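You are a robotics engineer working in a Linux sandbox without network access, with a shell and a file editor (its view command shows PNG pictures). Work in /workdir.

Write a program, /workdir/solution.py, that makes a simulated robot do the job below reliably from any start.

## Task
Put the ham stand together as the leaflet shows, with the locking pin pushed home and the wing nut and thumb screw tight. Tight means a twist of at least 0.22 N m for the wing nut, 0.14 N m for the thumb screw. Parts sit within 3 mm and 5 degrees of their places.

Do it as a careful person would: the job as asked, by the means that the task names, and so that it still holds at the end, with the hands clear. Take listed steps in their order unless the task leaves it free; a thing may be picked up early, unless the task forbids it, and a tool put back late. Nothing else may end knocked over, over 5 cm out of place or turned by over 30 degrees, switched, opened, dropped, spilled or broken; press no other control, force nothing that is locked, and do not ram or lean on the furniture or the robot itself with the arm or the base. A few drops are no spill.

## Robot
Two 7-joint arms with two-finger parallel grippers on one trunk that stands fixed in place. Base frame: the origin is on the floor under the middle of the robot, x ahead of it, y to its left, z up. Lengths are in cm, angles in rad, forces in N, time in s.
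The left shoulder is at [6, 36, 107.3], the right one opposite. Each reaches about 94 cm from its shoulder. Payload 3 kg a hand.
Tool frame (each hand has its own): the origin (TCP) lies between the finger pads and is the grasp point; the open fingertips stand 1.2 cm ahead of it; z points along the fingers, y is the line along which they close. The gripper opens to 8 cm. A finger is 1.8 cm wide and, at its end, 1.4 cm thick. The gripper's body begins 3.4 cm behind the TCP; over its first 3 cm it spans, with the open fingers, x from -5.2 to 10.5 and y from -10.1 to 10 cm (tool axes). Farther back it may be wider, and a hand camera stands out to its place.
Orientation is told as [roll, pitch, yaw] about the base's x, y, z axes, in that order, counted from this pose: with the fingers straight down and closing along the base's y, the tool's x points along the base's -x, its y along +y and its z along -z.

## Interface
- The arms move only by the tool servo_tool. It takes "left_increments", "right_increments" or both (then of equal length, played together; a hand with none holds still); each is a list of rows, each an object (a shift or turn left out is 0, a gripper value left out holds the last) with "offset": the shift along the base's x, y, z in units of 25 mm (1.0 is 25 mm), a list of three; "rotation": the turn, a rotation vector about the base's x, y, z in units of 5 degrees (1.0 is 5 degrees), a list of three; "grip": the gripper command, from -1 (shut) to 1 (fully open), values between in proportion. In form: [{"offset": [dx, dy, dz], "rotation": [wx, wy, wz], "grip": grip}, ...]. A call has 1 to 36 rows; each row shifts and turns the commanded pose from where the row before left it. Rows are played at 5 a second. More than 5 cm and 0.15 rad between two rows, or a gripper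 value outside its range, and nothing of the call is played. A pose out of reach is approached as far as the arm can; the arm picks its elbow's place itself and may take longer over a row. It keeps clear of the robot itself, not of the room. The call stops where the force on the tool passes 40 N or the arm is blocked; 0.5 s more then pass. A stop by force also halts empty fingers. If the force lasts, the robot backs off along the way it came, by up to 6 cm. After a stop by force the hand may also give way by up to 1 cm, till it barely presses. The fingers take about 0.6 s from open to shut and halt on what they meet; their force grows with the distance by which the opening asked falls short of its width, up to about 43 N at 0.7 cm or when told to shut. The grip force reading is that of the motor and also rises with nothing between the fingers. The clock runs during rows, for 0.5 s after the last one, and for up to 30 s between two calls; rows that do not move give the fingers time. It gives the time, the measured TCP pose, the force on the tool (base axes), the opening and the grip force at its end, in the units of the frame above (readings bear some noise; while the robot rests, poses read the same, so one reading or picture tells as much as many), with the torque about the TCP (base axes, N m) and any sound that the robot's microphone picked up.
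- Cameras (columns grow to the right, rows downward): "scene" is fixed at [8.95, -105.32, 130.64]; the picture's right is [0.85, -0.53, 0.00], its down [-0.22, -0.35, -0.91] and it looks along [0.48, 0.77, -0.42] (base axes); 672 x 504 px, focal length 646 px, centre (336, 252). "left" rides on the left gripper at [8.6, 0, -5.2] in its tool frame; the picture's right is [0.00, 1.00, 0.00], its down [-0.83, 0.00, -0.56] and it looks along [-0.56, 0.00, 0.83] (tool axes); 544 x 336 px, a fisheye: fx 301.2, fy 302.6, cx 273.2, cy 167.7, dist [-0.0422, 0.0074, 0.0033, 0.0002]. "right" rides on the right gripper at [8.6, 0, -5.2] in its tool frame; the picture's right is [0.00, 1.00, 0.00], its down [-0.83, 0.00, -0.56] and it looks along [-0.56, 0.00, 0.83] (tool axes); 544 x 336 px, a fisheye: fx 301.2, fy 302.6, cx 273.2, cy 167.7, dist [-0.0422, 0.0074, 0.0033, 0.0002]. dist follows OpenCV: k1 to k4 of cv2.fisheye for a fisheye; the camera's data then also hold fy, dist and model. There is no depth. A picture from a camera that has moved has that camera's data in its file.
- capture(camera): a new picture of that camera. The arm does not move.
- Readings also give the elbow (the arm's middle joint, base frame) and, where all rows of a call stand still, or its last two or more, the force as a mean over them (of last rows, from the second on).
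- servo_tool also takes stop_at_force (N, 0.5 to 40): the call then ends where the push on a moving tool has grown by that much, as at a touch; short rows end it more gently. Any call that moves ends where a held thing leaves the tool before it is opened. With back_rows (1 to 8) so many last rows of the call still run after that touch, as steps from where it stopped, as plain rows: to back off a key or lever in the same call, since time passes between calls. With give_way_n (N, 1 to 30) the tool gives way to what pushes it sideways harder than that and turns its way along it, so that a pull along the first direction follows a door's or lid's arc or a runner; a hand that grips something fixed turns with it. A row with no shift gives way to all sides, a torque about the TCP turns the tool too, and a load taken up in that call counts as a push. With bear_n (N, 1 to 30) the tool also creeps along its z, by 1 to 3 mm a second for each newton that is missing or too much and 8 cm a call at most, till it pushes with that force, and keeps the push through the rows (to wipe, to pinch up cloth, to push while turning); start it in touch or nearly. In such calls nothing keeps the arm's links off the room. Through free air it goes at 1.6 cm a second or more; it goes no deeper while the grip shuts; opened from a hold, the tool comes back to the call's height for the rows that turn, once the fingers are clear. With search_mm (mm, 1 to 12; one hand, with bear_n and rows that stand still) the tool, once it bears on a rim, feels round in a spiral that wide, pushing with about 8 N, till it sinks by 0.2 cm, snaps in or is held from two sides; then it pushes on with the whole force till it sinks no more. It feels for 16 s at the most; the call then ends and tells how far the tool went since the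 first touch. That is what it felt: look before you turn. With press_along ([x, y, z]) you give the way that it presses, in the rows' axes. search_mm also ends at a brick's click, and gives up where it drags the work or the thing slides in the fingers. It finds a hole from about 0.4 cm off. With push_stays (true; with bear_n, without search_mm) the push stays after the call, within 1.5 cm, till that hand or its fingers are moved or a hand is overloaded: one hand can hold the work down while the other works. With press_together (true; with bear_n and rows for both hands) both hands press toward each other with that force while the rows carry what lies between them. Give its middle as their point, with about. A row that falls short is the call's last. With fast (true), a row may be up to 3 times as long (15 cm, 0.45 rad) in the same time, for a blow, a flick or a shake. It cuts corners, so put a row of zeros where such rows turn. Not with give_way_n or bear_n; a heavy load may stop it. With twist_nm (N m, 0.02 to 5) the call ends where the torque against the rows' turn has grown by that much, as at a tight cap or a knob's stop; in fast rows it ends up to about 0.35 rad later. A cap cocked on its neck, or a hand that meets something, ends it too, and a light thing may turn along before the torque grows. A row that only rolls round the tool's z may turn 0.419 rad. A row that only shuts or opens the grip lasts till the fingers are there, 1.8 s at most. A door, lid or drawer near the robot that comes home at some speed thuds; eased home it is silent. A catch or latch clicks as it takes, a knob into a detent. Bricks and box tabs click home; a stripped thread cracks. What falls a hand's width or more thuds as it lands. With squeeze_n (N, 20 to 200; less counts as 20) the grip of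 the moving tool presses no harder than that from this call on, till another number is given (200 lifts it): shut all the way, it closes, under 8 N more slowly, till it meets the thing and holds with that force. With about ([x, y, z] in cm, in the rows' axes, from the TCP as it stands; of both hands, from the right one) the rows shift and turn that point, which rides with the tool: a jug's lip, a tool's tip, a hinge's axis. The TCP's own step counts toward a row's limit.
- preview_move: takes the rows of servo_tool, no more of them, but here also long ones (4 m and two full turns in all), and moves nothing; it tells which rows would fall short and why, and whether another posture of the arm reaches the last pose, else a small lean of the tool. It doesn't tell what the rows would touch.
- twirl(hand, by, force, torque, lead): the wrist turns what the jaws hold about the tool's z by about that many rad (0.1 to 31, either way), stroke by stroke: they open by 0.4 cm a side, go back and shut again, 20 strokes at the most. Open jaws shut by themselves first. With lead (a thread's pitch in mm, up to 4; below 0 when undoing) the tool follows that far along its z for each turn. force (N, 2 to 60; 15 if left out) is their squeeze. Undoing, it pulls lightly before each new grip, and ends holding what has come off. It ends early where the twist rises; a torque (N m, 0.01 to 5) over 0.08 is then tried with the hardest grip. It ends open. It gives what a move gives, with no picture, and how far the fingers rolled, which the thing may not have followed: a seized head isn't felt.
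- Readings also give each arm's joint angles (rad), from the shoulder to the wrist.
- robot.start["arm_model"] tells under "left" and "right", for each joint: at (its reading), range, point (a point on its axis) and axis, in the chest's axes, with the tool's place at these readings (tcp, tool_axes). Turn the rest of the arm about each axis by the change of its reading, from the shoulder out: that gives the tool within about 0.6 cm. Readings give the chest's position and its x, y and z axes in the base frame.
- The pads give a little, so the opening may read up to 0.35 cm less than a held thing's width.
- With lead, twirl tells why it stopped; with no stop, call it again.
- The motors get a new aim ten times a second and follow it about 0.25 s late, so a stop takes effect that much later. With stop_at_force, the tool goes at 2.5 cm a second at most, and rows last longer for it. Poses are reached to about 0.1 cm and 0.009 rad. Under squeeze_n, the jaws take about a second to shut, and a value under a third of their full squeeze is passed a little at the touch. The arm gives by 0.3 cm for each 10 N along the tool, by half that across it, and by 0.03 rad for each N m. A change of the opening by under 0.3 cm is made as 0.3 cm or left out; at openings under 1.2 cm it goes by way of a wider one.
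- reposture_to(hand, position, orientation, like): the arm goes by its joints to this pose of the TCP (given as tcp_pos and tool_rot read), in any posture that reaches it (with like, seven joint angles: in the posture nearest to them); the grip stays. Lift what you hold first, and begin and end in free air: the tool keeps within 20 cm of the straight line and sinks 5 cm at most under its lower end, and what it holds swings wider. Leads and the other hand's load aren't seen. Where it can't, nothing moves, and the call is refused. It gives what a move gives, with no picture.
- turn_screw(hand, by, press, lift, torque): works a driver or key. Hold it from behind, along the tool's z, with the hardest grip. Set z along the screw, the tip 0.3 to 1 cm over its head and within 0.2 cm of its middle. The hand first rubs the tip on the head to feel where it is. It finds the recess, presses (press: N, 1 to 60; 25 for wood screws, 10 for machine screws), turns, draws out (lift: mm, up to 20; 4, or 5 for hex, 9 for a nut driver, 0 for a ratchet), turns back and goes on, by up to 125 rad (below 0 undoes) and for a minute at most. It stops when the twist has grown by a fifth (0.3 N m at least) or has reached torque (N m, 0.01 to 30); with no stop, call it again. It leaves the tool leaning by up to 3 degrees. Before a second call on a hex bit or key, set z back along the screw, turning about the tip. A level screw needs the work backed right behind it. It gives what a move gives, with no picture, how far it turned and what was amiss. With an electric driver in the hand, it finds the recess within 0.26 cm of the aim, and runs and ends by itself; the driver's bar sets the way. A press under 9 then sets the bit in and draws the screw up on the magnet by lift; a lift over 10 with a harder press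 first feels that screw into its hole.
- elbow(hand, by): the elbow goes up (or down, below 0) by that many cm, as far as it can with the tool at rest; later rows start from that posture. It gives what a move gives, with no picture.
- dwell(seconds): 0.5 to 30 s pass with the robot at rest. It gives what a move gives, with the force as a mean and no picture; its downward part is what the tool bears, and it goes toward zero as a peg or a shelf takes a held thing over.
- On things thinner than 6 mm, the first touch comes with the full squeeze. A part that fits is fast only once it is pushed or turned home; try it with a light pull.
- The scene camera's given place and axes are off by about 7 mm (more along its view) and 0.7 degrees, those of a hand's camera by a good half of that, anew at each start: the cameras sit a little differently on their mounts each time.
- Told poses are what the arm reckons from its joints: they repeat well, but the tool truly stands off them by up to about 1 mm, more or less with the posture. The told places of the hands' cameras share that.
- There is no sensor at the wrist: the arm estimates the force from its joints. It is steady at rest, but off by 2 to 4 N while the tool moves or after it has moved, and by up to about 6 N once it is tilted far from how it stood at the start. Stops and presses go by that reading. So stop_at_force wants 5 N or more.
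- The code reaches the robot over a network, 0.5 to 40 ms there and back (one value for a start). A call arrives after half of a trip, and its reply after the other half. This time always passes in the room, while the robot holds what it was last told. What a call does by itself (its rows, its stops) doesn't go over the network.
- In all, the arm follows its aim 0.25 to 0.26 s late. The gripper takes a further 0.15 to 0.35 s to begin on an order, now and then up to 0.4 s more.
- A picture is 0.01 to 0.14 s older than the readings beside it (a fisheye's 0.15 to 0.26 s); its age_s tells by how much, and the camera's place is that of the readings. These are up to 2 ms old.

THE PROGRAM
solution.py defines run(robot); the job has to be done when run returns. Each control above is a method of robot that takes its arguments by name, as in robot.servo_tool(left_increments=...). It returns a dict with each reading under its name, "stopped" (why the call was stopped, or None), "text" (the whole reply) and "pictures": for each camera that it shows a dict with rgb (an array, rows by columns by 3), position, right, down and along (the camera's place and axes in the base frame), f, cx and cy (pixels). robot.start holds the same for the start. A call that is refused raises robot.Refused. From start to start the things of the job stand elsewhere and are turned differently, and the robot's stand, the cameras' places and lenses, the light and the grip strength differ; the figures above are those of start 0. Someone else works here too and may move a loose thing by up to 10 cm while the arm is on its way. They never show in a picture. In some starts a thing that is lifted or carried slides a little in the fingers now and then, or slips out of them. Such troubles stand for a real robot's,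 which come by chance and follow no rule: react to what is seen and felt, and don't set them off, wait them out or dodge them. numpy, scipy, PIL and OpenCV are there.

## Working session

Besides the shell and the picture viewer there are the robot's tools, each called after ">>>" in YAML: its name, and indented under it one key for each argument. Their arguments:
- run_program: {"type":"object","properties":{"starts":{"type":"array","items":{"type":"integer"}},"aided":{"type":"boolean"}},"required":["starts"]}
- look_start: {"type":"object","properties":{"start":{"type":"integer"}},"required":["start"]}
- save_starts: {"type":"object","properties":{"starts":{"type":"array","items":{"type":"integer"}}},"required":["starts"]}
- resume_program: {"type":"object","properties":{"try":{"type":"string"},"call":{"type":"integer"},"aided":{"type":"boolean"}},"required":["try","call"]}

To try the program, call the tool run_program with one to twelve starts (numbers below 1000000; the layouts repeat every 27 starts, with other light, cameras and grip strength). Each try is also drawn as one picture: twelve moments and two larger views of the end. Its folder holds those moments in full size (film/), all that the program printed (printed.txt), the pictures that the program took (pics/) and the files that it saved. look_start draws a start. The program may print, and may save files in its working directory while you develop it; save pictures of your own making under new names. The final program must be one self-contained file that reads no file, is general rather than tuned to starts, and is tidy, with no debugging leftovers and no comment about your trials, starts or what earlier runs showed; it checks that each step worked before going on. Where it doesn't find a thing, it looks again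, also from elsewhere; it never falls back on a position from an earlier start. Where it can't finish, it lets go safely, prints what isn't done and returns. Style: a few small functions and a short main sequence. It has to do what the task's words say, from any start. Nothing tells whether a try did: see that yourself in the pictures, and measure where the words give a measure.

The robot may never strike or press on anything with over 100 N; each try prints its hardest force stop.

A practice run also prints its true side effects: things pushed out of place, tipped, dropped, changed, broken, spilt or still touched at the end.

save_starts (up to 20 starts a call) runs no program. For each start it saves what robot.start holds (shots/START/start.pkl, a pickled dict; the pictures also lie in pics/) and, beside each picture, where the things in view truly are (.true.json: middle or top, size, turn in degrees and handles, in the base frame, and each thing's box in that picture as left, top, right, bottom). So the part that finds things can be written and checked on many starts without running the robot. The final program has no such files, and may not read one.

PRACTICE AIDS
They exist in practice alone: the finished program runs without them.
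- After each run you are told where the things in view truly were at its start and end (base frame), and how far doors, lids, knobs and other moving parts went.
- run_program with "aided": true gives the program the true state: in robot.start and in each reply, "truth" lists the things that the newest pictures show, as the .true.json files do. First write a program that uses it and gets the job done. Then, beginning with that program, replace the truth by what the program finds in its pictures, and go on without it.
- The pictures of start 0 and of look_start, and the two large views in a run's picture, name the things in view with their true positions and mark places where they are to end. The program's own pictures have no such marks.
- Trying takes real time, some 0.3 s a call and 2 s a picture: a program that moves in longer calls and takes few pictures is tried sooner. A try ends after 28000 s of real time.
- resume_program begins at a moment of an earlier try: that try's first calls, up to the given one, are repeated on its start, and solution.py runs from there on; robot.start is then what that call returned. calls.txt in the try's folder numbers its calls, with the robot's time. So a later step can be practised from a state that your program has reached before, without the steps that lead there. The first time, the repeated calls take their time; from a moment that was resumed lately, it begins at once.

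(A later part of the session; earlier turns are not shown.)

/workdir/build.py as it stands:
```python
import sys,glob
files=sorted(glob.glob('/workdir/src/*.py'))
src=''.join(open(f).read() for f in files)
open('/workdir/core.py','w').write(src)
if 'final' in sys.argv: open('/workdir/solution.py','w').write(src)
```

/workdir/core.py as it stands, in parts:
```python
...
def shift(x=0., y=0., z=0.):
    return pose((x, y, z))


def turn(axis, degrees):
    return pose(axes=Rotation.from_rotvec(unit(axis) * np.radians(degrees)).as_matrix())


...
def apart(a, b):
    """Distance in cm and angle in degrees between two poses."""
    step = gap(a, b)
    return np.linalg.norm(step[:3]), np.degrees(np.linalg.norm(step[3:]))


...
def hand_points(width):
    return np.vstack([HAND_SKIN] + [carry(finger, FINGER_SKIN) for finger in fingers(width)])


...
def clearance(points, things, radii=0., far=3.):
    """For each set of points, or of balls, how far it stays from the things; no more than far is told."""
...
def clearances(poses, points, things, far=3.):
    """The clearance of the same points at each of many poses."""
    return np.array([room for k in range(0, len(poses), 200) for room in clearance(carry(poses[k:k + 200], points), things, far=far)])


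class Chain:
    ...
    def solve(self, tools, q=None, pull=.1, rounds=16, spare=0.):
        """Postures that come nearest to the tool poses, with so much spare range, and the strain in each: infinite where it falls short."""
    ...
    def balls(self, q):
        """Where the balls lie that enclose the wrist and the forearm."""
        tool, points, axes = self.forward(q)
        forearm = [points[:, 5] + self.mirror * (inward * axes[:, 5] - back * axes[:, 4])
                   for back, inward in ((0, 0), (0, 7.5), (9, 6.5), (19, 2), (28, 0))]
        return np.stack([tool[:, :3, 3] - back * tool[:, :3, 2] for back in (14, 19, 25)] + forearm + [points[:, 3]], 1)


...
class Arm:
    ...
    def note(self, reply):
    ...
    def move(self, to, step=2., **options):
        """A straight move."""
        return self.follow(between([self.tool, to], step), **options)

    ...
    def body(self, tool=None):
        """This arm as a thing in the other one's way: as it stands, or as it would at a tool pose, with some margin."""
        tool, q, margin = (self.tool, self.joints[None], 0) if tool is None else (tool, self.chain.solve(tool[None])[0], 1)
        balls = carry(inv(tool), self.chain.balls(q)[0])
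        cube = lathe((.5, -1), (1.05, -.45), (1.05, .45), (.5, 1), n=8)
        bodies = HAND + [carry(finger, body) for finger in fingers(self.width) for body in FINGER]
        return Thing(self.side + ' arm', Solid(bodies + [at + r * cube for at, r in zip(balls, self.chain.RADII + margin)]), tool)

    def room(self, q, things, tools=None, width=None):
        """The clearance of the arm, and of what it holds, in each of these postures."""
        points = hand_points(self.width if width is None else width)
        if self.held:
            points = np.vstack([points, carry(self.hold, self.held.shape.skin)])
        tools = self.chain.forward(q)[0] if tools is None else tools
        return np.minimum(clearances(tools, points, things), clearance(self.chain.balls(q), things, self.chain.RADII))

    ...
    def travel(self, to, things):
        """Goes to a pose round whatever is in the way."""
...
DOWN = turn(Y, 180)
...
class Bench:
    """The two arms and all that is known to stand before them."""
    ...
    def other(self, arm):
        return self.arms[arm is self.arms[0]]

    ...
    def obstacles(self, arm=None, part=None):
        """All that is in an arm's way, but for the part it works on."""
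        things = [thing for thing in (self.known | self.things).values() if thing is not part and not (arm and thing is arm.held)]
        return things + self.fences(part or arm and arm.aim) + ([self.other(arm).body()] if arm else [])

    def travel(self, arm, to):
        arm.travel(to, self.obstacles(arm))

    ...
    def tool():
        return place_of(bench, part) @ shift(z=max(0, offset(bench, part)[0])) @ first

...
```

```bash
cd /workdir; cat src/c_arm.py; cat fake.py
```

```text
# ---------------------------------------------------------------- the arms

MARGIN = 1.6
BACK = 4.


class Trouble(Exception):
    """A step did not work."""


class NoWay(Trouble):
    """An arm cannot get to a pose."""


class Thing:
    """A shape and where it is."""

    def __init__(self, name, shape, at):
        self.name, self.shape, self.pose = name, shape, at

    @property
    def middle(self):
        return carry(self.pose, self.shape.middle)

    def nudge(self, step):
        """Shifts it and turns it about its middle; an upright round part keeps its heading."""
        step = step * (1, 1, 1, 1, 1, self.shape.fold != ROUND or abs(self.pose[2, 2]) < .95)
        self.pose = nudge(self.pose @ shift(*self.shape.middle), step) @ shift(*-self.shape.middle)


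def clearance(points, things, radii=0., far=3.):
    """For each set of points, or of balls, how far it stays from the things; no more than far is told."""
    flat, radii = points.reshape(-1, 3), np.broadcast_to(radii, points.shape[:-1]).ravel()
    least, low, high = np.full(len(flat), far), points.min(-2), points.max(-2)
    reach = far + radii.max()
    for thing in things:
        corners = carry(thing.pose, thing.shape.corners)
        lo, hi = corners.min(0) - reach, corners.max(0) + reach
        near = np.flatnonzero(np.repeat(((high > lo) & (low < hi)).all(-1), points.shape[-2]))
        near = near[((flat[near] > lo) & (flat[near] < hi)).all(1)]
        if len(near):
            least[near] = np.minimum(least[near], thing.shape.depth(carry(inv(thing.pose), flat[near])) - radii[near])
    return least.reshape(points.shape[:-1]).min(-1)


def clearances(poses, points, things, far=3.):
    """The clearance of the same points at each of many poses."""
    return np.array([room for k in range(0, len(poses), 200) for room in clearance(carry(poses[k:k + 200], points), things, far=far)])


class Chain:
    """The kinematics of one arm, for many postures at once."""
    RADII = np.array([6.5, 5.5, 5.5, 6.5, 6.2, 6.5, 6.8, 6.8, 8.5])

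    def __init__(self, start, side):
        model, chest = start['arm_model'][side], pose(start['chest position'], np.transpose(start['chest axes']))
        self.at, (self.low, self.high) = np.array(model['at']), np.transpose(model['range'])
        self.points, self.axes = carry(chest, model['point']), unit(np.array(model['axis']) @ chest[:3, :3].T)
        self.tool, self.mirror = read_pose(start, side), np.sign(self.axes[0, 2])
        self.low, self.high = self.low + (.2, .1, 1.5, .55, .9, .9, .12), self.high - (.2, .1, 1.5, .15, .9, .15, .12)

    def forward(self, q):
        """The tool's poses, and a point and the axis of each joint."""
        frame, points, axes = np.tile(np.eye(4), (len(q), 1, 1)), [], []
        for point, axis, angle in zip(self.points, self.axes, (q - self.at).T[..., None, None]):
            points.append(carry(frame, point[None])[:, 0])
            axes.append(frame[:, :3, :3] @ axis)
            spin = np.zeros((4, 4))
            spin[:3] = np.c_[np.cross(np.eye(3), axis), np.cross(point, axis)]
            frame = frame @ (np.eye(4) + np.sin(angle) * spin + (1 - np.cos(angle)) * (spin @ spin))
        return frame @ self.tool, np.stack(points, 1), np.stack(axes, 1)

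    def seed(self, tools):
        """Elbow-up postures that point the arm at the tools and roll the hand like them."""
        way = tools[:, :3, 3] - 20 * tools[:, :3, 2] - self.points[0]
        q = np.tile([0, .4, 0, 1.7, 0, 1.5, 0], (len(tools), 1))
        q[:, 0] = np.arctan2(way[:, 1], way[:, 0]) * self.mirror
        now, _, axes = self.forward(q)
        spin = tools[:, :3, :3] @ np.swapaxes(now[:, :3, :3], 1, 2)
        sine = (axes[:, 6] * np.cross(np.swapaxes(now[:, :3, :3], 1, 2), np.swapaxes(tools[:, :3, :3], 1, 2)).sum(1)).sum(1)
        cosine = np.trace(spin, axis1=1, axis2=2) - (now[:, :3, 2] * tools[:, :3, 2]).sum(1)
        middle = (self.low[6] + self.high[6]) / 2
        q[:, 6] = (np.arctan2(sine, cosine) - middle + np.pi) % (2 * np.pi) + middle - np.pi
        return q

    def solve(self, tools, q=None, pull=.1, rounds=16, spare=0.):
        """Postures that come nearest to the tool poses, with so much spare range, and the strain in each: infinite where it falls short."""
        q = self.seed(tools) if q is None else np.array(np.broadcast_to(q, (len(tools), 7)))
        low, high = self.low - spare, self.high + spare
        for left in range(rounds, -1, -1):
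            now, points, axes = self.forward(q)
            miss = np.c_[(tools - now)[:, :3, 3] / 30, np.cross(now[:, :3, :3], tools[:, :3, :3], axis=1).sum(2) / 2]
            if left:
                rates = np.concatenate([np.cross(axes, now[:, None, :3, 3] - points) / 30, axes], 2)
                ease = -pull * (left > 4) * q * (0, 0, 1, 0, .5, 0, 0)
                wanted = miss - (ease[:, None] @ rates)[:, 0]
                rates = rates * np.where((q <= low) | (q >= high), .1 if left % 4 else 1, 1)[..., None]
                step = ease + (rates @ np.linalg.solve(np.swapaxes(rates, 1, 2) @ rates + .003 * np.eye(6), wanted[..., None]))[..., 0]
                q = (q + step / np.maximum(1, abs(step).max(1, keepdims=True) / .4)).clip(low, high)
        room = np.minimum(q - low, high - q)
        strain = ((1 - room / .4).clip(0) ** 2).sum(1) + .3 * (q[:, 2] ** 2 + q[:, 4] ** 2) + 20 * (.88 - q[:, 3]).clip(0)
        facing = (now[:, :3, :3] * tools[:, :3, :3]).sum((1, 2)) > 2
        return q, np.where((np.linalg.norm(miss, axis=1) < .003) & facing, strain, np.inf)

    def balls(self, q):
        """Where the balls lie that enclose the wrist and the forearm."""
        tool, points, axes = self.forward(q)
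        forearm = [points[:, 5] + self.mirror * (inward * axes[:, 5] - back * axes[:, 4])
                   for back, inward in ((0, 0), (0, 7.5), (9, 6.5), (19, 2), (28, 0))]
        return np.stack([tool[:, :3, 3] - back * tool[:, :3, 2] for back in (14, 19, 25)] + forearm + [points[:, 3]], 1)


def read_pose(reply, side):
    return pose(reply[side + '_tcp_pos'], Rotation.from_euler('xyz', reply[side + '_tool_rot']).as_matrix()) @ turn(Y, 180)


def row_for(a, b):
    step = gap(a, b)
    return dict(offset=list(step[:3] / 2.5), rotation=list(np.degrees(step[3:]) / 5))


def jaws(width):
    return dict(grip=float(np.clip(width / 4 - 1, -1, 1)))


class Arm:
    """One arm: its latest readings, what it holds, and its moves."""

    def __init__(self, robot, side):
        self.robot, self.side, self.chain = robot, side, Chain(robot.start, side)
        self.aim = self.held = self.hold = self.leg = None
        self.shunned = []
        self.note(robot.start)
        lens = robot.start['pictures'][side]
        self.mount = inv(self.tool) @ pose(lens['position'], Rotation.from_matrix(np.c_[lens['right'], lens['down'], lens['along']]).as_matrix())

    def note(self, reply):
        side = self.side
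        self.tool, self.width = read_pose(reply, side), reply[side + '_grip_width']
        self.joints = np.array(reply[side + '_joint angles'])
        self.swung = abs(self.joints[2])
        if self.swung > np.pi / 2:      # the same posture, told with the upper arm not rolled over
            self.joints[:3] = self.joints[:3] * (1, -1, 1) - np.pi * np.sign(self.joints[:3]) * (1, 0, 1)
        if self.held:
            self.held.pose = self.tool @ self.hold
            if self.width < self.leg.grasp.width - .55:
                name, self.held = self.held.name, None
                raise Trouble('the %s has slipped out' % name)
        return reply

    def play(self, rows, **options):
        return self.note(self.robot.servo_tool(**{self.side + '_increments': rows}, **options))

    def follow(self, poses, **options):
        """Takes the tool through poses that lie a row apart.  Tells why it was stopped, if it was."""
        for first in range(0, len(poses), 36):
            piece = list(poses[first:first + 36])
            rows = [row_for(a, b) for a, b in zip([self.tool if first == 0 else poses[first - 1]] + piece, piece)]
            stopped = self.play(rows, **options)['stopped']
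            if stopped:
                return stopped

    def move(self, to, step=2., **options):
        """A straight move."""
        return self.follow(between([self.tool, to], step), **options)

    def settle(self, to):
        """Goes to a pose near by as exactly as the joints' steps allow."""
        for _ in range(5):
            self.move(to, step=.4)
            if apart(self.tool, to)[0] < .045:
                break

    def bear(self, way, newtons, rows=8, **options):
        """Creeps on till the hand pushes with a force."""
        return self.play([{}] * rows, bear_n=newtons, press_along=list(way), **options)

    def twist(self, count):
        """The torque about the upright, as a mean of some readings at rest."""
        return np.mean([self.robot.dwell(seconds=.5)[self.side + '_wrist_torque'][2] for _ in range(count)])

    def roll(self, degrees, before=(), after=(), **options):
        """Turns the tool clockwise about the upright."""
        count = int(abs(degrees) / 8) + 1
        return self.play([*before, *[row_for(np.eye(4), turn(Z, -degrees / count))] * count, *after], **options)['stopped']

    def wrist_room(self):
        """How many degrees the tool can still roll about its own z: back and on."""
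        return sorted(np.degrees(self.chain.mirror * (limit[6] - self.joints[6])) for limit in (self.chain.low, self.chain.high))

    def grip(self, width, **options):
        """Sets the jaws; should the fingertips jam on something, a little higher up."""
        for _ in range(3):
            if not self.play([jaws(width), {}], **options)['stopped']:
                return
            self.move(shift(z=.2) @ self.tool)

    def body(self, tool=None):
        """This arm as a thing in the other one's way: as it stands, or as it would at a tool pose, with some margin."""
        tool, q, margin = (self.tool, self.joints[None], 0) if tool is None else (tool, self.chain.solve(tool[None])[0], 1)
        balls = carry(inv(tool), self.chain.balls(q)[0])
        cube = lathe((.5, -1), (1.05, -.45), (1.05, .45), (.5, 1), n=8)
        bodies = HAND + [carry(finger, body) for finger in fingers(self.width) for body in FINGER]
        return Thing(self.side + ' arm', Solid(bodies + [at + r * cube for at, r in zip(balls, self.chain.RADII + margin)]), tool)

    def room(self, q, things, tools=None, width=None):
        """The clearance of the arm, and of what it holds, in each of these postures."""
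        points = hand_points(self.width if width is None else width)
        if self.held:
            points = np.vstack([points, carry(self.hold, self.held.shape.skin)])
        tools = self.chain.forward(q)[0] if tools is None else tools
        return np.minimum(clearances(tools, points, things), clearance(self.chain.balls(q), things, self.chain.RADII))

    def route(self, to, end, things):
        """The shortest clear chain of straight joint moves to a posture, by way of postures round both ends and high between them."""
        scattered = np.random.default_rng(0).normal((-.5, 0, 1), 1, (60, 3)) * np.linspace(1.5, 9, 60)[:, None]
        offsets = np.vstack([np.outer((3, 6, 10, 15, 22, 30), Z), scattered])
        middle = (self.joints + end) / 2
        high = shift(-8, 0, 20) @ self.chain.forward(middle[None])[0][0]
        nodes = np.vstack([self.chain.solve(np.array([shift(*offset) @ at for offset in offsets[::k]]), q)[0]
                           for at, q, k in ((self.tool, self.joints, 1), (to, end, 1), (high, middle, 3))])
        nodes = np.vstack([self.joints, end, nodes[self.room(nodes, things) > MARGIN]])
        rooms = self.room(nodes, things)
        rooms[:2] -= .1 + abs(rooms[:2]) / 2
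        lengths = np.linalg.norm((nodes[:, None] - nodes) * (1, 1, .7, .7, .4, .4, .2), axis=2) + .1
        if self.held:       # should it slip, it must not fall far nor off the table
            x, _, z = self.chain.forward(nodes)[0][:, :3, 3].T
            risk = (z - z[:2].min()).clip(0) / 8 + (x[:2].min() + 2 - x).clip(0) / 2
            lengths *= 1 + risk[:, None] + risk

        @functools.cache
        def clear(a, b):
            way = abs(nodes[b] - nodes[a]).max()
            share = np.linspace(0, 1, int(way / .03) + 3)
            needed = np.minimum(np.minimum(rooms[a] + 3 * way * share, rooms[b] + 3 * way * (1 - share)), MARGIN - .1)
            q = nodes[a] + share[:, None] * (nodes[b] - nodes[a])
            return all((self.room(q[k::3], things) >= needed[k::3]).all() for k in (1, 0, 2))

        for _ in range(600):
            before, path = dijkstra(lengths, indices=0, return_predecessors=True)[1], [1]
            if before[1] < 0:
                break
            while path[0]:
                path.insert(0, before[path[0]])
            edges = sorted(zip(path, path[1:]), key=lambda edge: rooms[list(edge)].min())
            blocked = next((edge for edge in edges if not clear(*edge)), None)
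            if not blocked:
                return nodes[path]
            lengths[blocked] = 0
            lengths[:, [node for node in blocked if node > 1]] *= 1.1
        raise NoWay('the %s arm finds no free way' % self.side)

    def travel(self, to, things):
        """Goes to a pose round whatever is in the way."""
        for _ in range(3):
            (end,), (strain,) = self.chain.solve(to[None], self.chain.solve((to @ shift(z=BACK))[None])[0], pull=0, spare=.09)
            if np.isinf(strain):
                raise NoWay('the %s arm cannot reach' % self.side)
            corners, poses = self.route(to, end, things), [self.tool]
            for a, b in zip(corners, corners[1:]):
                tools = self.chain.forward(np.linspace(a, b, 30))[0]
                errors = np.linspace(gap(tools[0], poses[-1]), gap(tools[-1], to) * (b == end).all(), 30)
                poses += between([nudge(*pair) for pair in zip(tools, errors)], 3.)
            stopped = self.follow(poses[1:])
            if stopped:
                raise Trouble(stopped)
            distance, angle = apart(self.tool, to)
            if distance < .4 and angle < 2:
                return
        raise NoWay('the %s arm falls short' % self.side)


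def between(poses, step):
    """Poses along a path, at most step cm and 7 degrees apart and closer at its ends; the first is left out."""
    steps = np.array([gap(a, b) for a, b in zip(poses, poses[1:])])
    along = np.r_[0, np.cumsum(np.maximum(np.linalg.norm(steps[:, :3], axis=1) / step, np.linalg.norm(steps[:, 3:], axis=1) / .12) + 1e-6)]
    for count in itertools.count(max(1, int(along[-1]))):
        pace = np.minimum(np.minimum(np.arange(count) + 1, count - np.arange(count)) * .6 / step, 1)
        if pace.sum() >= along[-1]:
            break
    places = np.interp(np.cumsum(pace) / pace.sum() * along[-1], along, np.arange(len(poses)))
    return [nudge(poses[k], steps[k] * (place - k)) for place in places for k in [min(int(place), len(steps) - 1)]]
"dev only: kinematic stand-in for the robot; no pictures"
from harness import *
import harness
class Fake(Robot):
    class Refused(Exception): pass
    def __init__(s,k):
        s.start=pickle.load(open(f'/workdir/shots/{k}/start.pkl','rb')); s.s={a:b for a,b in s.start.items() if a not in('pictures','arm_model')}; s.n=0; s.truth={}; s.rows=0; s.last=s.s
        s.ch={h:Chain(s.start,h) for h in('left','right')}; s.want=0; s.worst=(9,None)
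        for h,c in s.ch.items(): c.low,c.high=np.transpose(s.start['arm_model'][h]['range'])+[[.03],[-.03]]; c.low[3]=.5
    def dwell(s,**k): s.n+=1; return dict(s.s,stopped=None,text='')
    def capture(s,camera): s.n+=1; return dict(text='',pictures={camera:s.start['pictures'][camera]})
    def servo_tool(s,about=None,**k):
        s.n+=1
        for h,c in s.ch.items():
            rows=k.get(h+'_increments'); 
            if not rows: continue
            assert len(rows)<=36
            T=read_pose(s.s,h); q=np.array(s.s[h+'_joint angles']); s.rows+=len(rows)
            for r in rows:
                st=np.r_[np.array(r.get('offset',(0,0,0)))*2.5,np.radians(r.get('rotation',(0,0,0)))*5]
                assert np.linalg.norm(st[:3])<5 and np.linalg.norm(st[3:])<.42
                T=nudge(T,st); q=c.solve(T[None],q,pull=0,rounds=3)[0][0]
                if 'grip' in r: s.s[h+'_grip_width']=max((r['grip']+1)*4,s.want-.08 if r['grip']<=-1 else 0)
            T=c.forward(q[None])[0][0]; s.s[h+'_tcp_pos']=list(T[:3,3]); s.s[h+'_tool_rot']=list(Rotation.from_matrix((T@turn(Y,180))[:3,:3]).as_euler('xyz')); s.s[h+'_joint angles']=list(q)
        return dict(s.s,stopped=None,text='')
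core.fit=lambda loose,*a,**k:np.ones(len(loose))*.5
def fromsnap(run,n):
    k=int(glob.glob('/workdir/runs/%s*'%run)[0].split('start')[-1]); robot=Fake(k%27); bench=unsnap(robot,run,n)
    for a in bench.arms:
        h=a.side; robot.s.update({h+'_tcp_pos':list(a.tool[:3,3]),h+'_tool_rot':list(Rotation.from_matrix((a.tool@turn(Y,180))[:3,:3]).as_euler('xyz')),h+'_joint angles':list(a.joints),h+'_grip_width':a.width})
    return robot,bench
Fake.twirl=lambda s,**k:dict(s.s,stopped='twist',text='twist')
def _rep(s,hand,position,orientation,like):
    s.n+=1; CUR.__setitem__('txt',CUR.get('txt','')+'~'); T=s.ch[hand].forward(np.array([like]))[0][0]
    s.s.update({hand+'_tcp_pos':list(T[:3,3]),hand+'_tool_rot':list(Rotation.from_matrix((T@turn(Y,180))[:3,:3]).as_euler('xyz')),hand+'_joint angles':list(like)})
    return dict(s.s,stopped=None,text='')
Fake.reposture_to=_rep
```

```bash
cd /workdir; export OMP_NUM_THREADS=1; python build.py; cat > x39.py <<'E'
"why does approach refuse? layout 5, thumb screw"
import sys; sys.argv=['x','all','5']
import fake
from fake import *
_ap=Bench.approach
def ap(self,arm,to,**o):
    q,st=arm.chain.solve(to[None],arm.joints,pull=0)
    things=self.obstacles(arm); r=arm.room(q,things,to[None])[0]
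    if r<-.4:
        print('room',r,'strain',st,'q',q.round(2),'now',arm.joints.round(2),'plan',arm.chain.solve(to[None])[0].round(2),arm.chain.solve(to[None])[1])
        print(' low',arm.chain.low.round(2),'high',arm.chain.high.round(2))
        for t in things:
            a=clearances(to[None],hand_points(arm.width),[t])[0]; b=[clearance(arm.chain.balls(q)[:,k:k+1],[t],arm.chain.RADII[k])[0] for k in range(9)]
            if min(a,*b)<.5: print('  ',t.name,round(a,2),np.round(b,2))
        print(' tool',to.round(2))
    return _ap(self,arm,to,**o)
Bench.approach=ap
exec(open('t15.py').read())
E
time python x39.py
```

```text
room -0.5325253182611274 strain [0.295] q [[ 0.04  0.94  0.73  1.38 -0.67  1.07 -2.78]] now [ 0.04  0.94  0.73  1.38 -0.67  1.07 -2.78] plan [[ 0.56  0.78 -0.    1.41 -0.    0.95 -3.11]] [0.]
 low [-2.66 -1.63 -1.36  0.65 -1.96  0.32 -3.53] high [2.66 1.63 1.36 2.89 1.96 2.97 1.96]
   wing nut 3.0 [ 3.    3.    3.   -0.53  3.    3.    3.    3.    3.  ]
 tool [[ 0.87  0.5   0.01 68.02]
 [ 0.5  -0.87 -0.    2.5 ]
 [ 0.    0.   -1.   87.83]
 [ 0.    0.    0.    1.  ]]
room -0.649300171867865 strain [0.343] q [[ 0.    0.97  0.79  1.37 -0.72  1.09  1.43]] now [ 0.    0.97  0.79  1.37 -0.72  1.09  1.43] plan [[ 0.56  0.78 -0.    1.41 -0.    0.95  1.08]] [0.]
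 low [-2.66 -1.63 -1.36  0.65 -1.96  0.32 -3.53] high [2.66 1.63 1.36 2.89 1.96 2.97 1.96]
   wing nut 3.0 [ 3.    3.    3.   -0.65  3.    3.    3.    3.    3.  ]
 tool [[-0.87  0.5   0.01 68.02]
 [ 0.5   0.87 -0.    2.5 ]
 [-0.01  0.   -1.   87.83]
 [ 0.    0.    0.    1.  ]]
5 35s  fir:r30(9) sec:r45(8)r15 spi:r0 dis:r0 upr:l15 pin:l30H0 col:r~30 was:r0 win:l28(7)Tr80Wr16 thu:rFAIL(the right arm has no room@drive_in/offer/fetch/pick/take/seize/ap/approach) thu:rFAIL(the right arm has no room@drive_in/offer/fetch/pick/take/seize/ap/approach)
real	0m38.166s
user	0m37.557s
sys	0m0.296s
```

```bash
cd /workdir; for d in runs/0[3-5]*; do s=${d##*start}; echo -n "$(basename $d):$((s%27)) "; done
```

```text
ctx13: run 038 = first final (keep/final_v1.py), unaided 203 FAIL (screw on floor), 212/207/211 ok. sol_dev.py = dev wrapper.
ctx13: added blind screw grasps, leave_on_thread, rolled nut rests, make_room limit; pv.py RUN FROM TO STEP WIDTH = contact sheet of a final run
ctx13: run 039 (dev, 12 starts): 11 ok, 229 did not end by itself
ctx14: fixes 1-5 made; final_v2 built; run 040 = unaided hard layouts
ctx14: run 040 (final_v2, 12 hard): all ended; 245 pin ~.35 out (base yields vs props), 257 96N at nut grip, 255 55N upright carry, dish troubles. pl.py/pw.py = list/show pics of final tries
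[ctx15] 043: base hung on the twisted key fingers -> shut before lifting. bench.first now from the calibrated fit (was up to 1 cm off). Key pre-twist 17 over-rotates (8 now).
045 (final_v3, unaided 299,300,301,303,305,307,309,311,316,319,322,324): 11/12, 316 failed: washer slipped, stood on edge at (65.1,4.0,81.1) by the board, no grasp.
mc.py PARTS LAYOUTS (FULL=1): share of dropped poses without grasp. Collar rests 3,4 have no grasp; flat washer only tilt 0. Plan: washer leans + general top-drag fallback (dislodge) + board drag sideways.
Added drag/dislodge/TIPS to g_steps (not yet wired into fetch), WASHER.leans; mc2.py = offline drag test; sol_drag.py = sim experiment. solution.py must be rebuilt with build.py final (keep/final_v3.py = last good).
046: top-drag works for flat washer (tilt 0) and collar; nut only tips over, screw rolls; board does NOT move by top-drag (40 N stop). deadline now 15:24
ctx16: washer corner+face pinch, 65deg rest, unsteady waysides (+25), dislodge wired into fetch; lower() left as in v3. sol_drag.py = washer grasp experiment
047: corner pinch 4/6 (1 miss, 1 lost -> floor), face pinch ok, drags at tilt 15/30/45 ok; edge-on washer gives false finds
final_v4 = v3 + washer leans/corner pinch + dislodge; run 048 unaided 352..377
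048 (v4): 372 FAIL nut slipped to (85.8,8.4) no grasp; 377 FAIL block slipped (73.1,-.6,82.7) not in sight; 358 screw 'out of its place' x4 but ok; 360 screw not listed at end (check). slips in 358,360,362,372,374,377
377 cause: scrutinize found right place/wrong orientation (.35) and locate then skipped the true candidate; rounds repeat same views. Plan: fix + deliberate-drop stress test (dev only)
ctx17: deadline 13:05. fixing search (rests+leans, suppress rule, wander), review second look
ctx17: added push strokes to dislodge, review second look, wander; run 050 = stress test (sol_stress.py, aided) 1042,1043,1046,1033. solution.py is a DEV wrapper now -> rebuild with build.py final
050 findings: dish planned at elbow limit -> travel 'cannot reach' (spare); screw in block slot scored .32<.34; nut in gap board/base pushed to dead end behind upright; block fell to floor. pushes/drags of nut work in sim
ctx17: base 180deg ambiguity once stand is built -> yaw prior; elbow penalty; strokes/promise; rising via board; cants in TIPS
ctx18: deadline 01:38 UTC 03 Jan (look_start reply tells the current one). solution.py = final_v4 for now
030_start0:0 030_start1:1 030_start10:10 030_start2:2 031_start0:0 031_start1:1 031_start10:10 031_start2:2 032_start2:2 032_start29:2 032_start56:2 032_start83:2 033_start0:0 033_start10:10 033_start12:12 033_start2:2 034_start110:2 034_start111:3 034_start114:6 034_start118:10 035_start112:4 035_start133:25 035_start138:3 035_start141:6 036_start143:8 036_start154:19 036_start156:21 036_start159:24 037_start170:8 037_start176:14 037_start185:23 037_start186:24 038_start203:14 038_start207:18 038_start211:22 038_start212:23 039_start217:1 039_start221:5 039_start223:7 039_start225:9 039_start226:10 039_start227:11 039_start229:13 039_start231:15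 039_start232:16 039_start233:17 039_start236:20 039_start242:26 040_start245:2 040_start246:3 040_start249:6 040_start251:8 040_start253:10 040_start255:12 040_start256:13 040_start257:14 040_start261:18 040_start262:19 040_start265:22 040_start267:24 041_start257:14 042_start257:14 043_start245:2 043_start265:22 043_start274:4 043_start295:25 044_start245:2 044_start265:22 044_start274:4 044_start282:12 044_start295:25 045_start299:2 045_start300:3 045_start301:4 045_start303:6 045_start305:8 045_start307:10 045_start309:12 045_start311:14 045_start316:19 045_start319:22 045_start322:25 045_start324:0 046_start8:8 047_start0:0 047_start27:0 048_start352:1 048_start356:5 048_start358:7 048_start360:9 048_start362:11 048_start364:13 048_start366:15 048_start369:18 048_start372:21 048_start374:23 048_start375:24 048_start377:26 050_start1033:7 050_start1042:16 050_start1043:17 050_start1046:20 051_start5:5 
```

```bash
cd /workdir; diff <(cat keep/src_v4/*.py) <(cat src/*.py) | grep -c '^[<>]'; cp core.py /tmp/core_v5.py; cp keep/final_v4.py core.py; export OMP_NUM_THREADS=1; sed 's/^wrap(.inspect.*//' t15.py > /tmp/t15b.py; timeout 300 python t15.py all 5; cp /tmp/core_v5.py core.py
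```

```text
182
5 33s  fir:r30(9) sec:r45(8)r15 spi:r0 dis:r0 upr:l15 pin:l30H0 col:r~30 was:r0 win:l28(7)Tr80Wr16 thu:rFAIL(the right arm has no room@drive_in/offer/fetch/pick/take/seize/approach) thu:rFAIL(the right arm has no room@drive_in/offer/fetch/pick/take/seize/approach)
```

```bash
cd /workdir; for d in runs/048_* runs/045_* runs/039_start221; do echo "$(basename $d): $(grep -h -i -E 'trouble|done|together' $d/printed.txt | cut -c1-70 | tr '\n' '|' | cut -c1-400)"; done; head -c 600 runs/048_start356/calls.txt; grep -l elbow runs/*/calls.txt | head; cat dv.py | head -70
```

```text
048_start352: Trouble: the dish is not in its place|Trouble: the jaws missed the wing nut|The ham stand is together.|
048_start356: The ham stand is together.|
048_start358: Trouble: the upright has slipped out|Trouble: the pin has slipped out|Trouble: the wing nut has slipped out|Trouble: the thumb screw is out of its place|Trouble: the thumb screw is out of its place|Trouble: the thumb screw is out of its place|Trouble: the thumb screw is out of its place|The ham stand is together.|
048_start360: Trouble: the spike has slipped out|Trouble: the wing nut is not where it was|The ham stand is together.|
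048_start362: Trouble: the collar is not in sight|Trouble: the upright has slipped out|Trouble: the pin has slipped out|The ham stand is together.|
048_start364: The ham stand is together.|
048_start366: The ham stand is together.|
048_start369: The ham stand is together.|
048_start372: Trouble: the wing nut has slipped out|Trouble: there is no way to grasp the wing nut and carry it to its pla|Trouble: there is no way to grasp the wing nut and carry it to its pla|Trouble: there is no way to grasp the wing nut and carry it to its pla|Trouble: there is no way to grasp the wing nut and carry it to its pla|Trouble: there is no way to grasp the wing nut and carry it to its pla|Trouble
048_start374: Trouble: the first block has slipped out|Trouble: the dish has slipped out|The ham stand is together.|
048_start375: The ham stand is together.|
048_start377: Trouble: the second block has slipped out|Trouble: the second block is not in sight|Trouble: the second block is not in sight|Trouble: the second block is not in sight|Trouble: the second block is not in sight|Trouble: the second block is not in sight|Trouble: the second block is not in sight|Trouble: the second block is not in sight|Not done: second block, spike, dish, upright, pin, collar, washe
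045_start299: The ham stand is together.|
045_start300: The ham stand is together.|
045_start301: The ham stand is together.|
045_start303: The ham stand is together.|
045_start305: Trouble: the dish has slipped out|Trouble: the thumb screw does not go down|The ham stand is together.|
045_start307: Trouble: the upright has slipped out|The ham stand is together.|
045_start309: Trouble: the thumb screw does not go down|The ham stand is together.|
045_start311: The ham stand is together.|
045_start316: Trouble: the base does not slide|Trouble: the first block has slipped out|Trouble: the washer has slipped out|Trouble: there is no way to grasp the washer and carry it to its place|Trouble: the washer is not in sight|Trouble: there is no way to grasp the washer and carry it to its place|Trouble: there is no way to grasp the washer and carry it to its place|Trouble: there is no way to grasp the was
045_start319: The ham stand is together.|
045_start322: Trouble: the first block has slipped out|Trouble: the upright does not go down|Trouble: the collar has slipped out|Trouble: the jaws missed the washer|The ham stand is together.|
045_start324: The ham stand is together.|
039_start221: 737 The ham stand is together.|
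1 2.9 s servo_tool
2 5.9 s servo_tool
3 6.9 s dwell
4 6.9 s capture
5 7.9 s dwell
6 7.9 s capture
7 28.1 s servo_tool
8 31.2 s servo_tool
9 32.2 s dwell
10 32.2 s capture
11 37.0 s servo_tool
12 38.0 s dwell
13 38.0 s capture
14 44.9 s servo_tool
15 45.9 s dwell
16 45.9 s capture
17 50.0 s servo_tool
18 51.0 s dwell
19 51.0 s capture
20 57.2 s servo_tool
21 62.1 s servo_tool
22 63.1 s dwell
23 63.1 s capture
24 68.2 s servo_tool
25 69.2 s dwell
26 69.2 s capture
27 77.2 s servo_tool
28 78.2 s servo_tool
29 79.2 s dwell
30 79.3 s capture
31 82.6 s servo_tool
32 83.6 s dwell
33 83.6 s capture
34"dev only: runs core.run with a trace file, snapshots and a picture log"
from harness import *
import harness,builtins
TR=open('trace.txt','w',buffering=1); T0=time.time()
def tr(*a):
    r=CUR.get('robot'); builtins.print('%4d %4.0f %4.0f'%(r.n,r.last.get('clock',0),time.time()-T0) if r else '',*a,file=TR)
harness.print=tr
def both(*a): tr(*a); builtins.print(CUR['robot'].n,*a)
core.print=both
def wrap(o,name,pre=None,post=None):
    f=getattr(o,name)
    def g(*a,**k):
        x=pre(*a,**k) if pre else None
        r=f(*a,**k)
        if post: post(r,x,*a,**k)
        return r
    setattr(o,name,g)
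def terr(t):
    c=[np.array(x['centre']) for x in CUR['robot'].last.get('truth') or [] if NAMES.get(x['name']) and NAMES[x['name']] in t.name]
    return str(min((t.middle-x for x in c),key=np.linalg.norm).round(1)) if c else ''
def fmt(g): return '%s %s'%(g[:3].round(2),np.degrees(g[3:]).round(1))
def postm(r,x,bench,loose,views,*a):
    if sys._getframe(2).f_code.co_name not in('guesses','confirm') and not(sys._getframe(2).f_code.co_name in('inspect','slide_base') and (any(t.shape is NUT for t in loose) or len(loose)==1) and r[0]<.42):
        for t,sc,b in zip(loose,r,x): tr('    fit@%s v%d %s %.2f d%s e%s'%(sys._getframe(2).f_code.co_name,len(LOG)-1,t.name,sc,fmt(gap(b@shift(*t.shape.middle),t.pose@shift(*t.shape.middle))),terr(t)))
wrap(Bench,'measure',lambda b,loose,*a,**k:[t.pose for t in loose],postm)
wrap(Bench,'__init__',lambda b,r:CUR.update(bench=b))
def prepick(bench,leg,part): tr('  pick',part.name,leg.arm.side,'cost %.1f w%.2f'%(leg.cost,leg.grasp.width),'at',leg.grasp.tool[:3,3].round(2),'z',leg.grasp.tool[:3,2].round(2),'to',leg.target.pose[:3,3].round())
wrap(core,'pick',prepick,lambda r,x,b,leg,p:tr('   held',leg.arm.width,'tilt %.0f'%np.degrees(np.arccos(-leg.arm.tool[2,2].clip(-1,1)))))
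wrap(core,'lower',None,lambda r,x,arm,goal,over:tr('   lowered',fmt(gap(goal,arm.held.pose))))
def postbear(r,x,arm,*a,**k): tr('   bear',arm.side,a[1],k.get('search_mm',''),fmt(gap(x,arm.tool)),[r[s+'_contact_force'] for s in('left','right') if s+'_contact_force' in r and (s==arm.side or CUR.get('tag')=='pin')],np.round(offset(CUR['bench'],arm.held),2) if arm.held else '')
wrap(Arm,'bear',lambda arm,*a,**k:arm.tool,postbear)
wrap(Arm,'twist',None,lambda r,x,arm,n:n>1 and tr('   twist',n,round(r,2),arm.width,tyaw(CUR['tag'][:4])))
def tyaw(w): return [(t['yaw'],t['centre'][2]) for t in CUR['robot'].last.get('truth') or [] if w in t['name']]
wrap(Arm,'roll',lambda arm,*a,**k:arm.tool,lambda r,x,arm,deg,*a,**k:deg>0 and tr('   stroke %.0f of %d w%.2f'%(apart(x,arm.tool)[1],deg,arm.width),CUR['robot'].last[arm.side+'_contact_force'],CUR['robot'].last[arm.side+'_wrist_torque'][2],tyaw('wing')))
wrap(core,'wring',lambda arm,t:tr('   wring',arm.side,'tilt %.0f heading %.0f'%(np.degrees(np.arccos(-arm.tool[2,2].clip(-1,1))),heading(arm.tool)+90),tyaw(CUR['tag'][:4])),lambda r,x,arm,t:tr('   wrung',r,tyaw(CUR['tag'][:4])))
wrap(Arm,'grip',None,lambda r,x,arm,w,**k:w==0 and tr('   shut',arm.side,arm.width,CUR['robot'].last[arm.side+'_finger_force'],CUR['robot'].last[arm.side+'_contact_force']))
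wrap(core,'inspect',None,lambda r,x,b,arm,p,*a,**k:tr('   inspected',np.round(offset(b,p),2)))
wrap(core,'take_stock',lambda *a:tr('stock',a[1:]),lambda r,x,b,*a:snap(CUR['robot'],b,'stock'))
wrap(core,'scrutinize',None,lambda r,x,b,p,*a:tr('   close',p.name,round(r[0],2),r[1][:3,3].round(1)))
wrap(core,'calibrate',None,lambda r,x,b,v:tr('   cal',r.round(2),' '.join(t.name[:3]+terr(t) for t in b.things.values())))
wrap(core,'let_go',lambda b:(tr('   at',' '.join('%s:%d'%(f.name,f.lineno) for f in traceback.extract_tb(sys.exc_info()[2]) if f.name!='g')),[tr('   arm',a.side,a.tool[:3,3].round(1),a.tool[:3,2].round(2),CUR['robot'].last[a.side+'_joint angles']) for a in b.arms],snap(CUR['robot'],b,'trouble')))
def preinstall(b,name): CUR.update(tag=name); tr('INSTALL',name)
def postinstall(r,x,b,name): snap(CUR['robot'],b,name)
wrap(core,'install',preinstall,postinstall)
wrap(Arm,'travel',lambda arm,to,th:CUR.get('tag')=='pin' and tr('   travel',arm.side,to[:3,3].round(1),to[:3,2].round(2),to[:3,0].round(2)))
def restore(robot,run,n):
    "the stock of an earlier try of the same start"
    b=unsnap(robot,run,n); robot.n=0; CUR['bench']=b; b.known=dict(b.things)
    for a in b.arms: a.note(robot.start)
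    return b
def go(f):
    def run(robot):
        CUR['robot']=robot=Robot(robot); CUR['tag']='none'
        try: f(robot)
        except Exception: both(traceback.format_exc()[-900:])
        finally: pickle.dump(LOG,open('log.pkl','wb')); both('clock %.0f real %.0f'%(robot.last.get('clock',0),time.time()-T0))
    return run
```

```bash
cd /workdir; cat > sol_elbow.py <<'E'
import sys; sys.path.insert(0,'/workdir')
from core import *
def run(robot):
    b=Bench(robot); L,R=b.arms
    def tell(t,a): print(t,a.side,a.joints.round(2),a.tool[:3,3].round(2),'plan',a.chain.solve(a.tool[None])[0][0].round(2))
    L.travel(shift(36,52,116)@DOWN,[R.body()]); R.travel(shift(36,-52,116)@DOWN,[L.body()]); tell('park',R)
    for arm,to in ((R,shift(68,2.5,112)@turn(Z,210)@DOWN),(R,shift(36,-52,116)@DOWN),(L,shift(62,-12,112)@turn(Z,30)@turn(Y,30)@DOWN)):
        arm.travel(to,[b.other(arm).body()]); tell('there',arm)
        for by in (15,15):
            t=arm.tool
            try:
                r=arm.note(robot.elbow(hand=arm.side,by=by)); tell('elbow',arm); print('   moved',np.round(apart(t,arm.tool),2),r['stopped'],r['clock'],r['text'][:160].replace('\n',' / '))
            except robot.Refused as e: print('refused',e)
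        arm.move(shift(z=-1)@arm.tool); tell('down',arm)
E
cp sol_elbow.py solution.py
```

```text
(no output)
```

>>> run_program:
  starts: [5]
  aided: true

```text
start 5: the program crashed; ended at 29 s after 10 calls; force stops 0; side effects: none; picture: runs/052_start5/film.png
truly, at the start (base frame, cm): ham stand base middle [69.1, -25.3, 83.5], turned -89.0 degrees; upright arm middle [80.0, 27.1, 92.4], turned -90.0 degrees; locking pin middle [65.7, 12.0, 83.2], turned -90.0 degrees; cradle block middle [81.4, 12.5, 83.6], turned -90.0 degrees; cradle block middle [81.4, 4.5, 83.6], turned -90.0 degrees; steel spike middle [74.5, 2.5, 82.9], turned -90.0 degrees; drip dish middle [59.9, 24.1, 82.4], turned 103.0 degrees; hoof collar middle [72.0, 21.5, 85.3], turned -90.0 degrees; brass washer middle [63.5, 6.2, 82.4], turned -90.0 degrees; wing nut middle [75.4, 9.8, 82.1], turned -43.0 degrees; thumb screw middle [68.0, 2.5, 82.5], turned -90.0 degrees; coffee pot middle [69.0, 48.0, 90.0], turned -40.0 degrees; ham stand parts board middle [71.5, 17.0, 81.7], turned -90.0 degrees; ball of churro dough middle [90.8, -34.7, 82.2], turned 180.0 degrees; small clay dish middle [95.0, -15.0, 81.8], turned 180.0 degrees
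truly, at the end (base frame, cm): ham stand base middle [69.1, -25.3, 83.5], turned -89.0 degrees; upright arm middle [80.0, 27.1, 92.4], turned -90.0 degrees; locking pin middle [65.7, 12.0, 83.2], turned -90.0 degrees; cradle block middle [81.4, 12.5, 83.6], turned -90.0 degrees; cradle block middle [81.4, 4.5, 83.6], turned -90.0 degrees; steel spike middle [74.5, 2.5, 82.9], turned -90.0 degrees; drip dish middle [59.9, 24.1, 82.4], turned 103.0 degrees; hoof collar middle [72.0, 21.5, 85.3], turned -90.0 degrees; brass washer middle [63.5, 6.2, 82.4], turned -90.0 degrees; wing nut middle [75.4, 9.8, 82.1], turned -43.0 degrees; thumb screw middle [68.0, 2.5, 82.5], turned -90.0 degrees; coffee pot middle [69.0, 48.0, 90.0], turned -40.0 degrees
park right [-0.16 -0.73 -0.26  2.48 -0.18  1.38 -0.31] [ 36.02 -51.94 116.02] plan [-0.49 -0.7   0.    2.48 -0.    1.36 -0.48]
there right [ 0.51  0.63  0.08  1.03 -0.04  1.48 -3.09] [ 68.01   2.41 111.94] plan [ 0.55  0.63  0.    1.04  0.    1.48 -3.11]
elbow right [ 0.51  0.63  0.08  1.03 -0.04  1.48 -3.09] [ 67.97   2.46 111.97] plan [ 0.56  0.63  0.    1.03  0.    1.48 -3.11]
   moved [0.07 0.  ] None 16.6 clock: 16.6 / left_tcp_pos: [35.98, 52.02, 116.0] / left_tool_rot: [0.002, 0.0, 0.0] / left_contact_force: [0.5, -0.6, -0.6] / left_wrist_torque: [-0.02, 0.07, -0.23] / l
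elbow right [ 0.51  0.63  0.08  1.03 -0.04  1.48 -3.09] [ 67.98   2.46 111.97] plan [ 0.56  0.63  0.    1.03  0.    1.48 -3.11]
   moved [0.01 0.  ] None 17.4 clock: 17.4 / left_tcp_pos: [35.98, 52.02, 116.0] / left_tool_rot: [0.002, 0.0, 0.0] / left_contact_force: [0.5, -0.6, -0.6] / left_wrist_torque: [-0.01, 0.07, -0.23] / l
down right [ 0.5   0.62  0.08  1.07 -0.05  1.46 -3.09] [ 67.96   2.46 110.99] plan [ 0.56  0.62  0.    1.07  0.    1.45 -3.11]
there right [-0.17 -0.72 -0.24  2.48 -0.16  1.38 -0.33] [ 36.05 -51.96 115.98] plan [-0.49 -0.7   0.    2.48 -0.    1.36 -0.49]
elbow right [-0.4  -0.7  -0.07  2.48 -0.05  1.36 -0.44] [ 36.06 -51.93 115.99] plan [-0.49 -0.7   0.    2.48 -0.    1.36 -0.49]
   moved [0.03 0.13] None 27.0 clock: 27.0 / left_tcp_pos: [35.99, 52.04, 115.98] / left_tool_rot: [0.002, 0.0, 0.0] / left_contact_force: [-0.1, -0.9, -0.4] / left_wrist_torque: [0.12, 0.09, -0.08] / 
elbow right [-0.39 -0.7  -0.07  2.48 -0.05  1.36 -0.44] [ 36.04 -51.97 115.98] plan [-0.49 -0.7   0.    2.48 -0.    1.36 -0.49]
   moved [0.05 0.06] None 27.8 clock: 27.8 / left_tcp_pos: [35.99, 52.02, 116.0] / left_tool_rot: [0.002, 0.0, 0.0] / left_contact_force: [-0.8, -1.2, -0.1] / left_wrist_torque: [0.13, 0.01, -0.08] / l
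down right [-0.39 -0.7  -0.07  2.51 -0.05  1.34 -0.44] [ 36.03 -51.95 114.96] plan [-0.49 -0.7   0.    2.51 -0.    1.33 -0.49]
Traceback (most recent call last):
  File "solution.py", line 8, in run
    arm.travel(to,[b.other(arm).body()]); tell('there',arm)
    ~~~~~~~~~~^^^^^^^^^^^^^^^^^^^^^^^^^^
  File "/workdir/core.py", line 597, in travel
    raise NoWay('the %s arm cannot reach' % self.side)
core.NoWay: the left arm cannot reach
```

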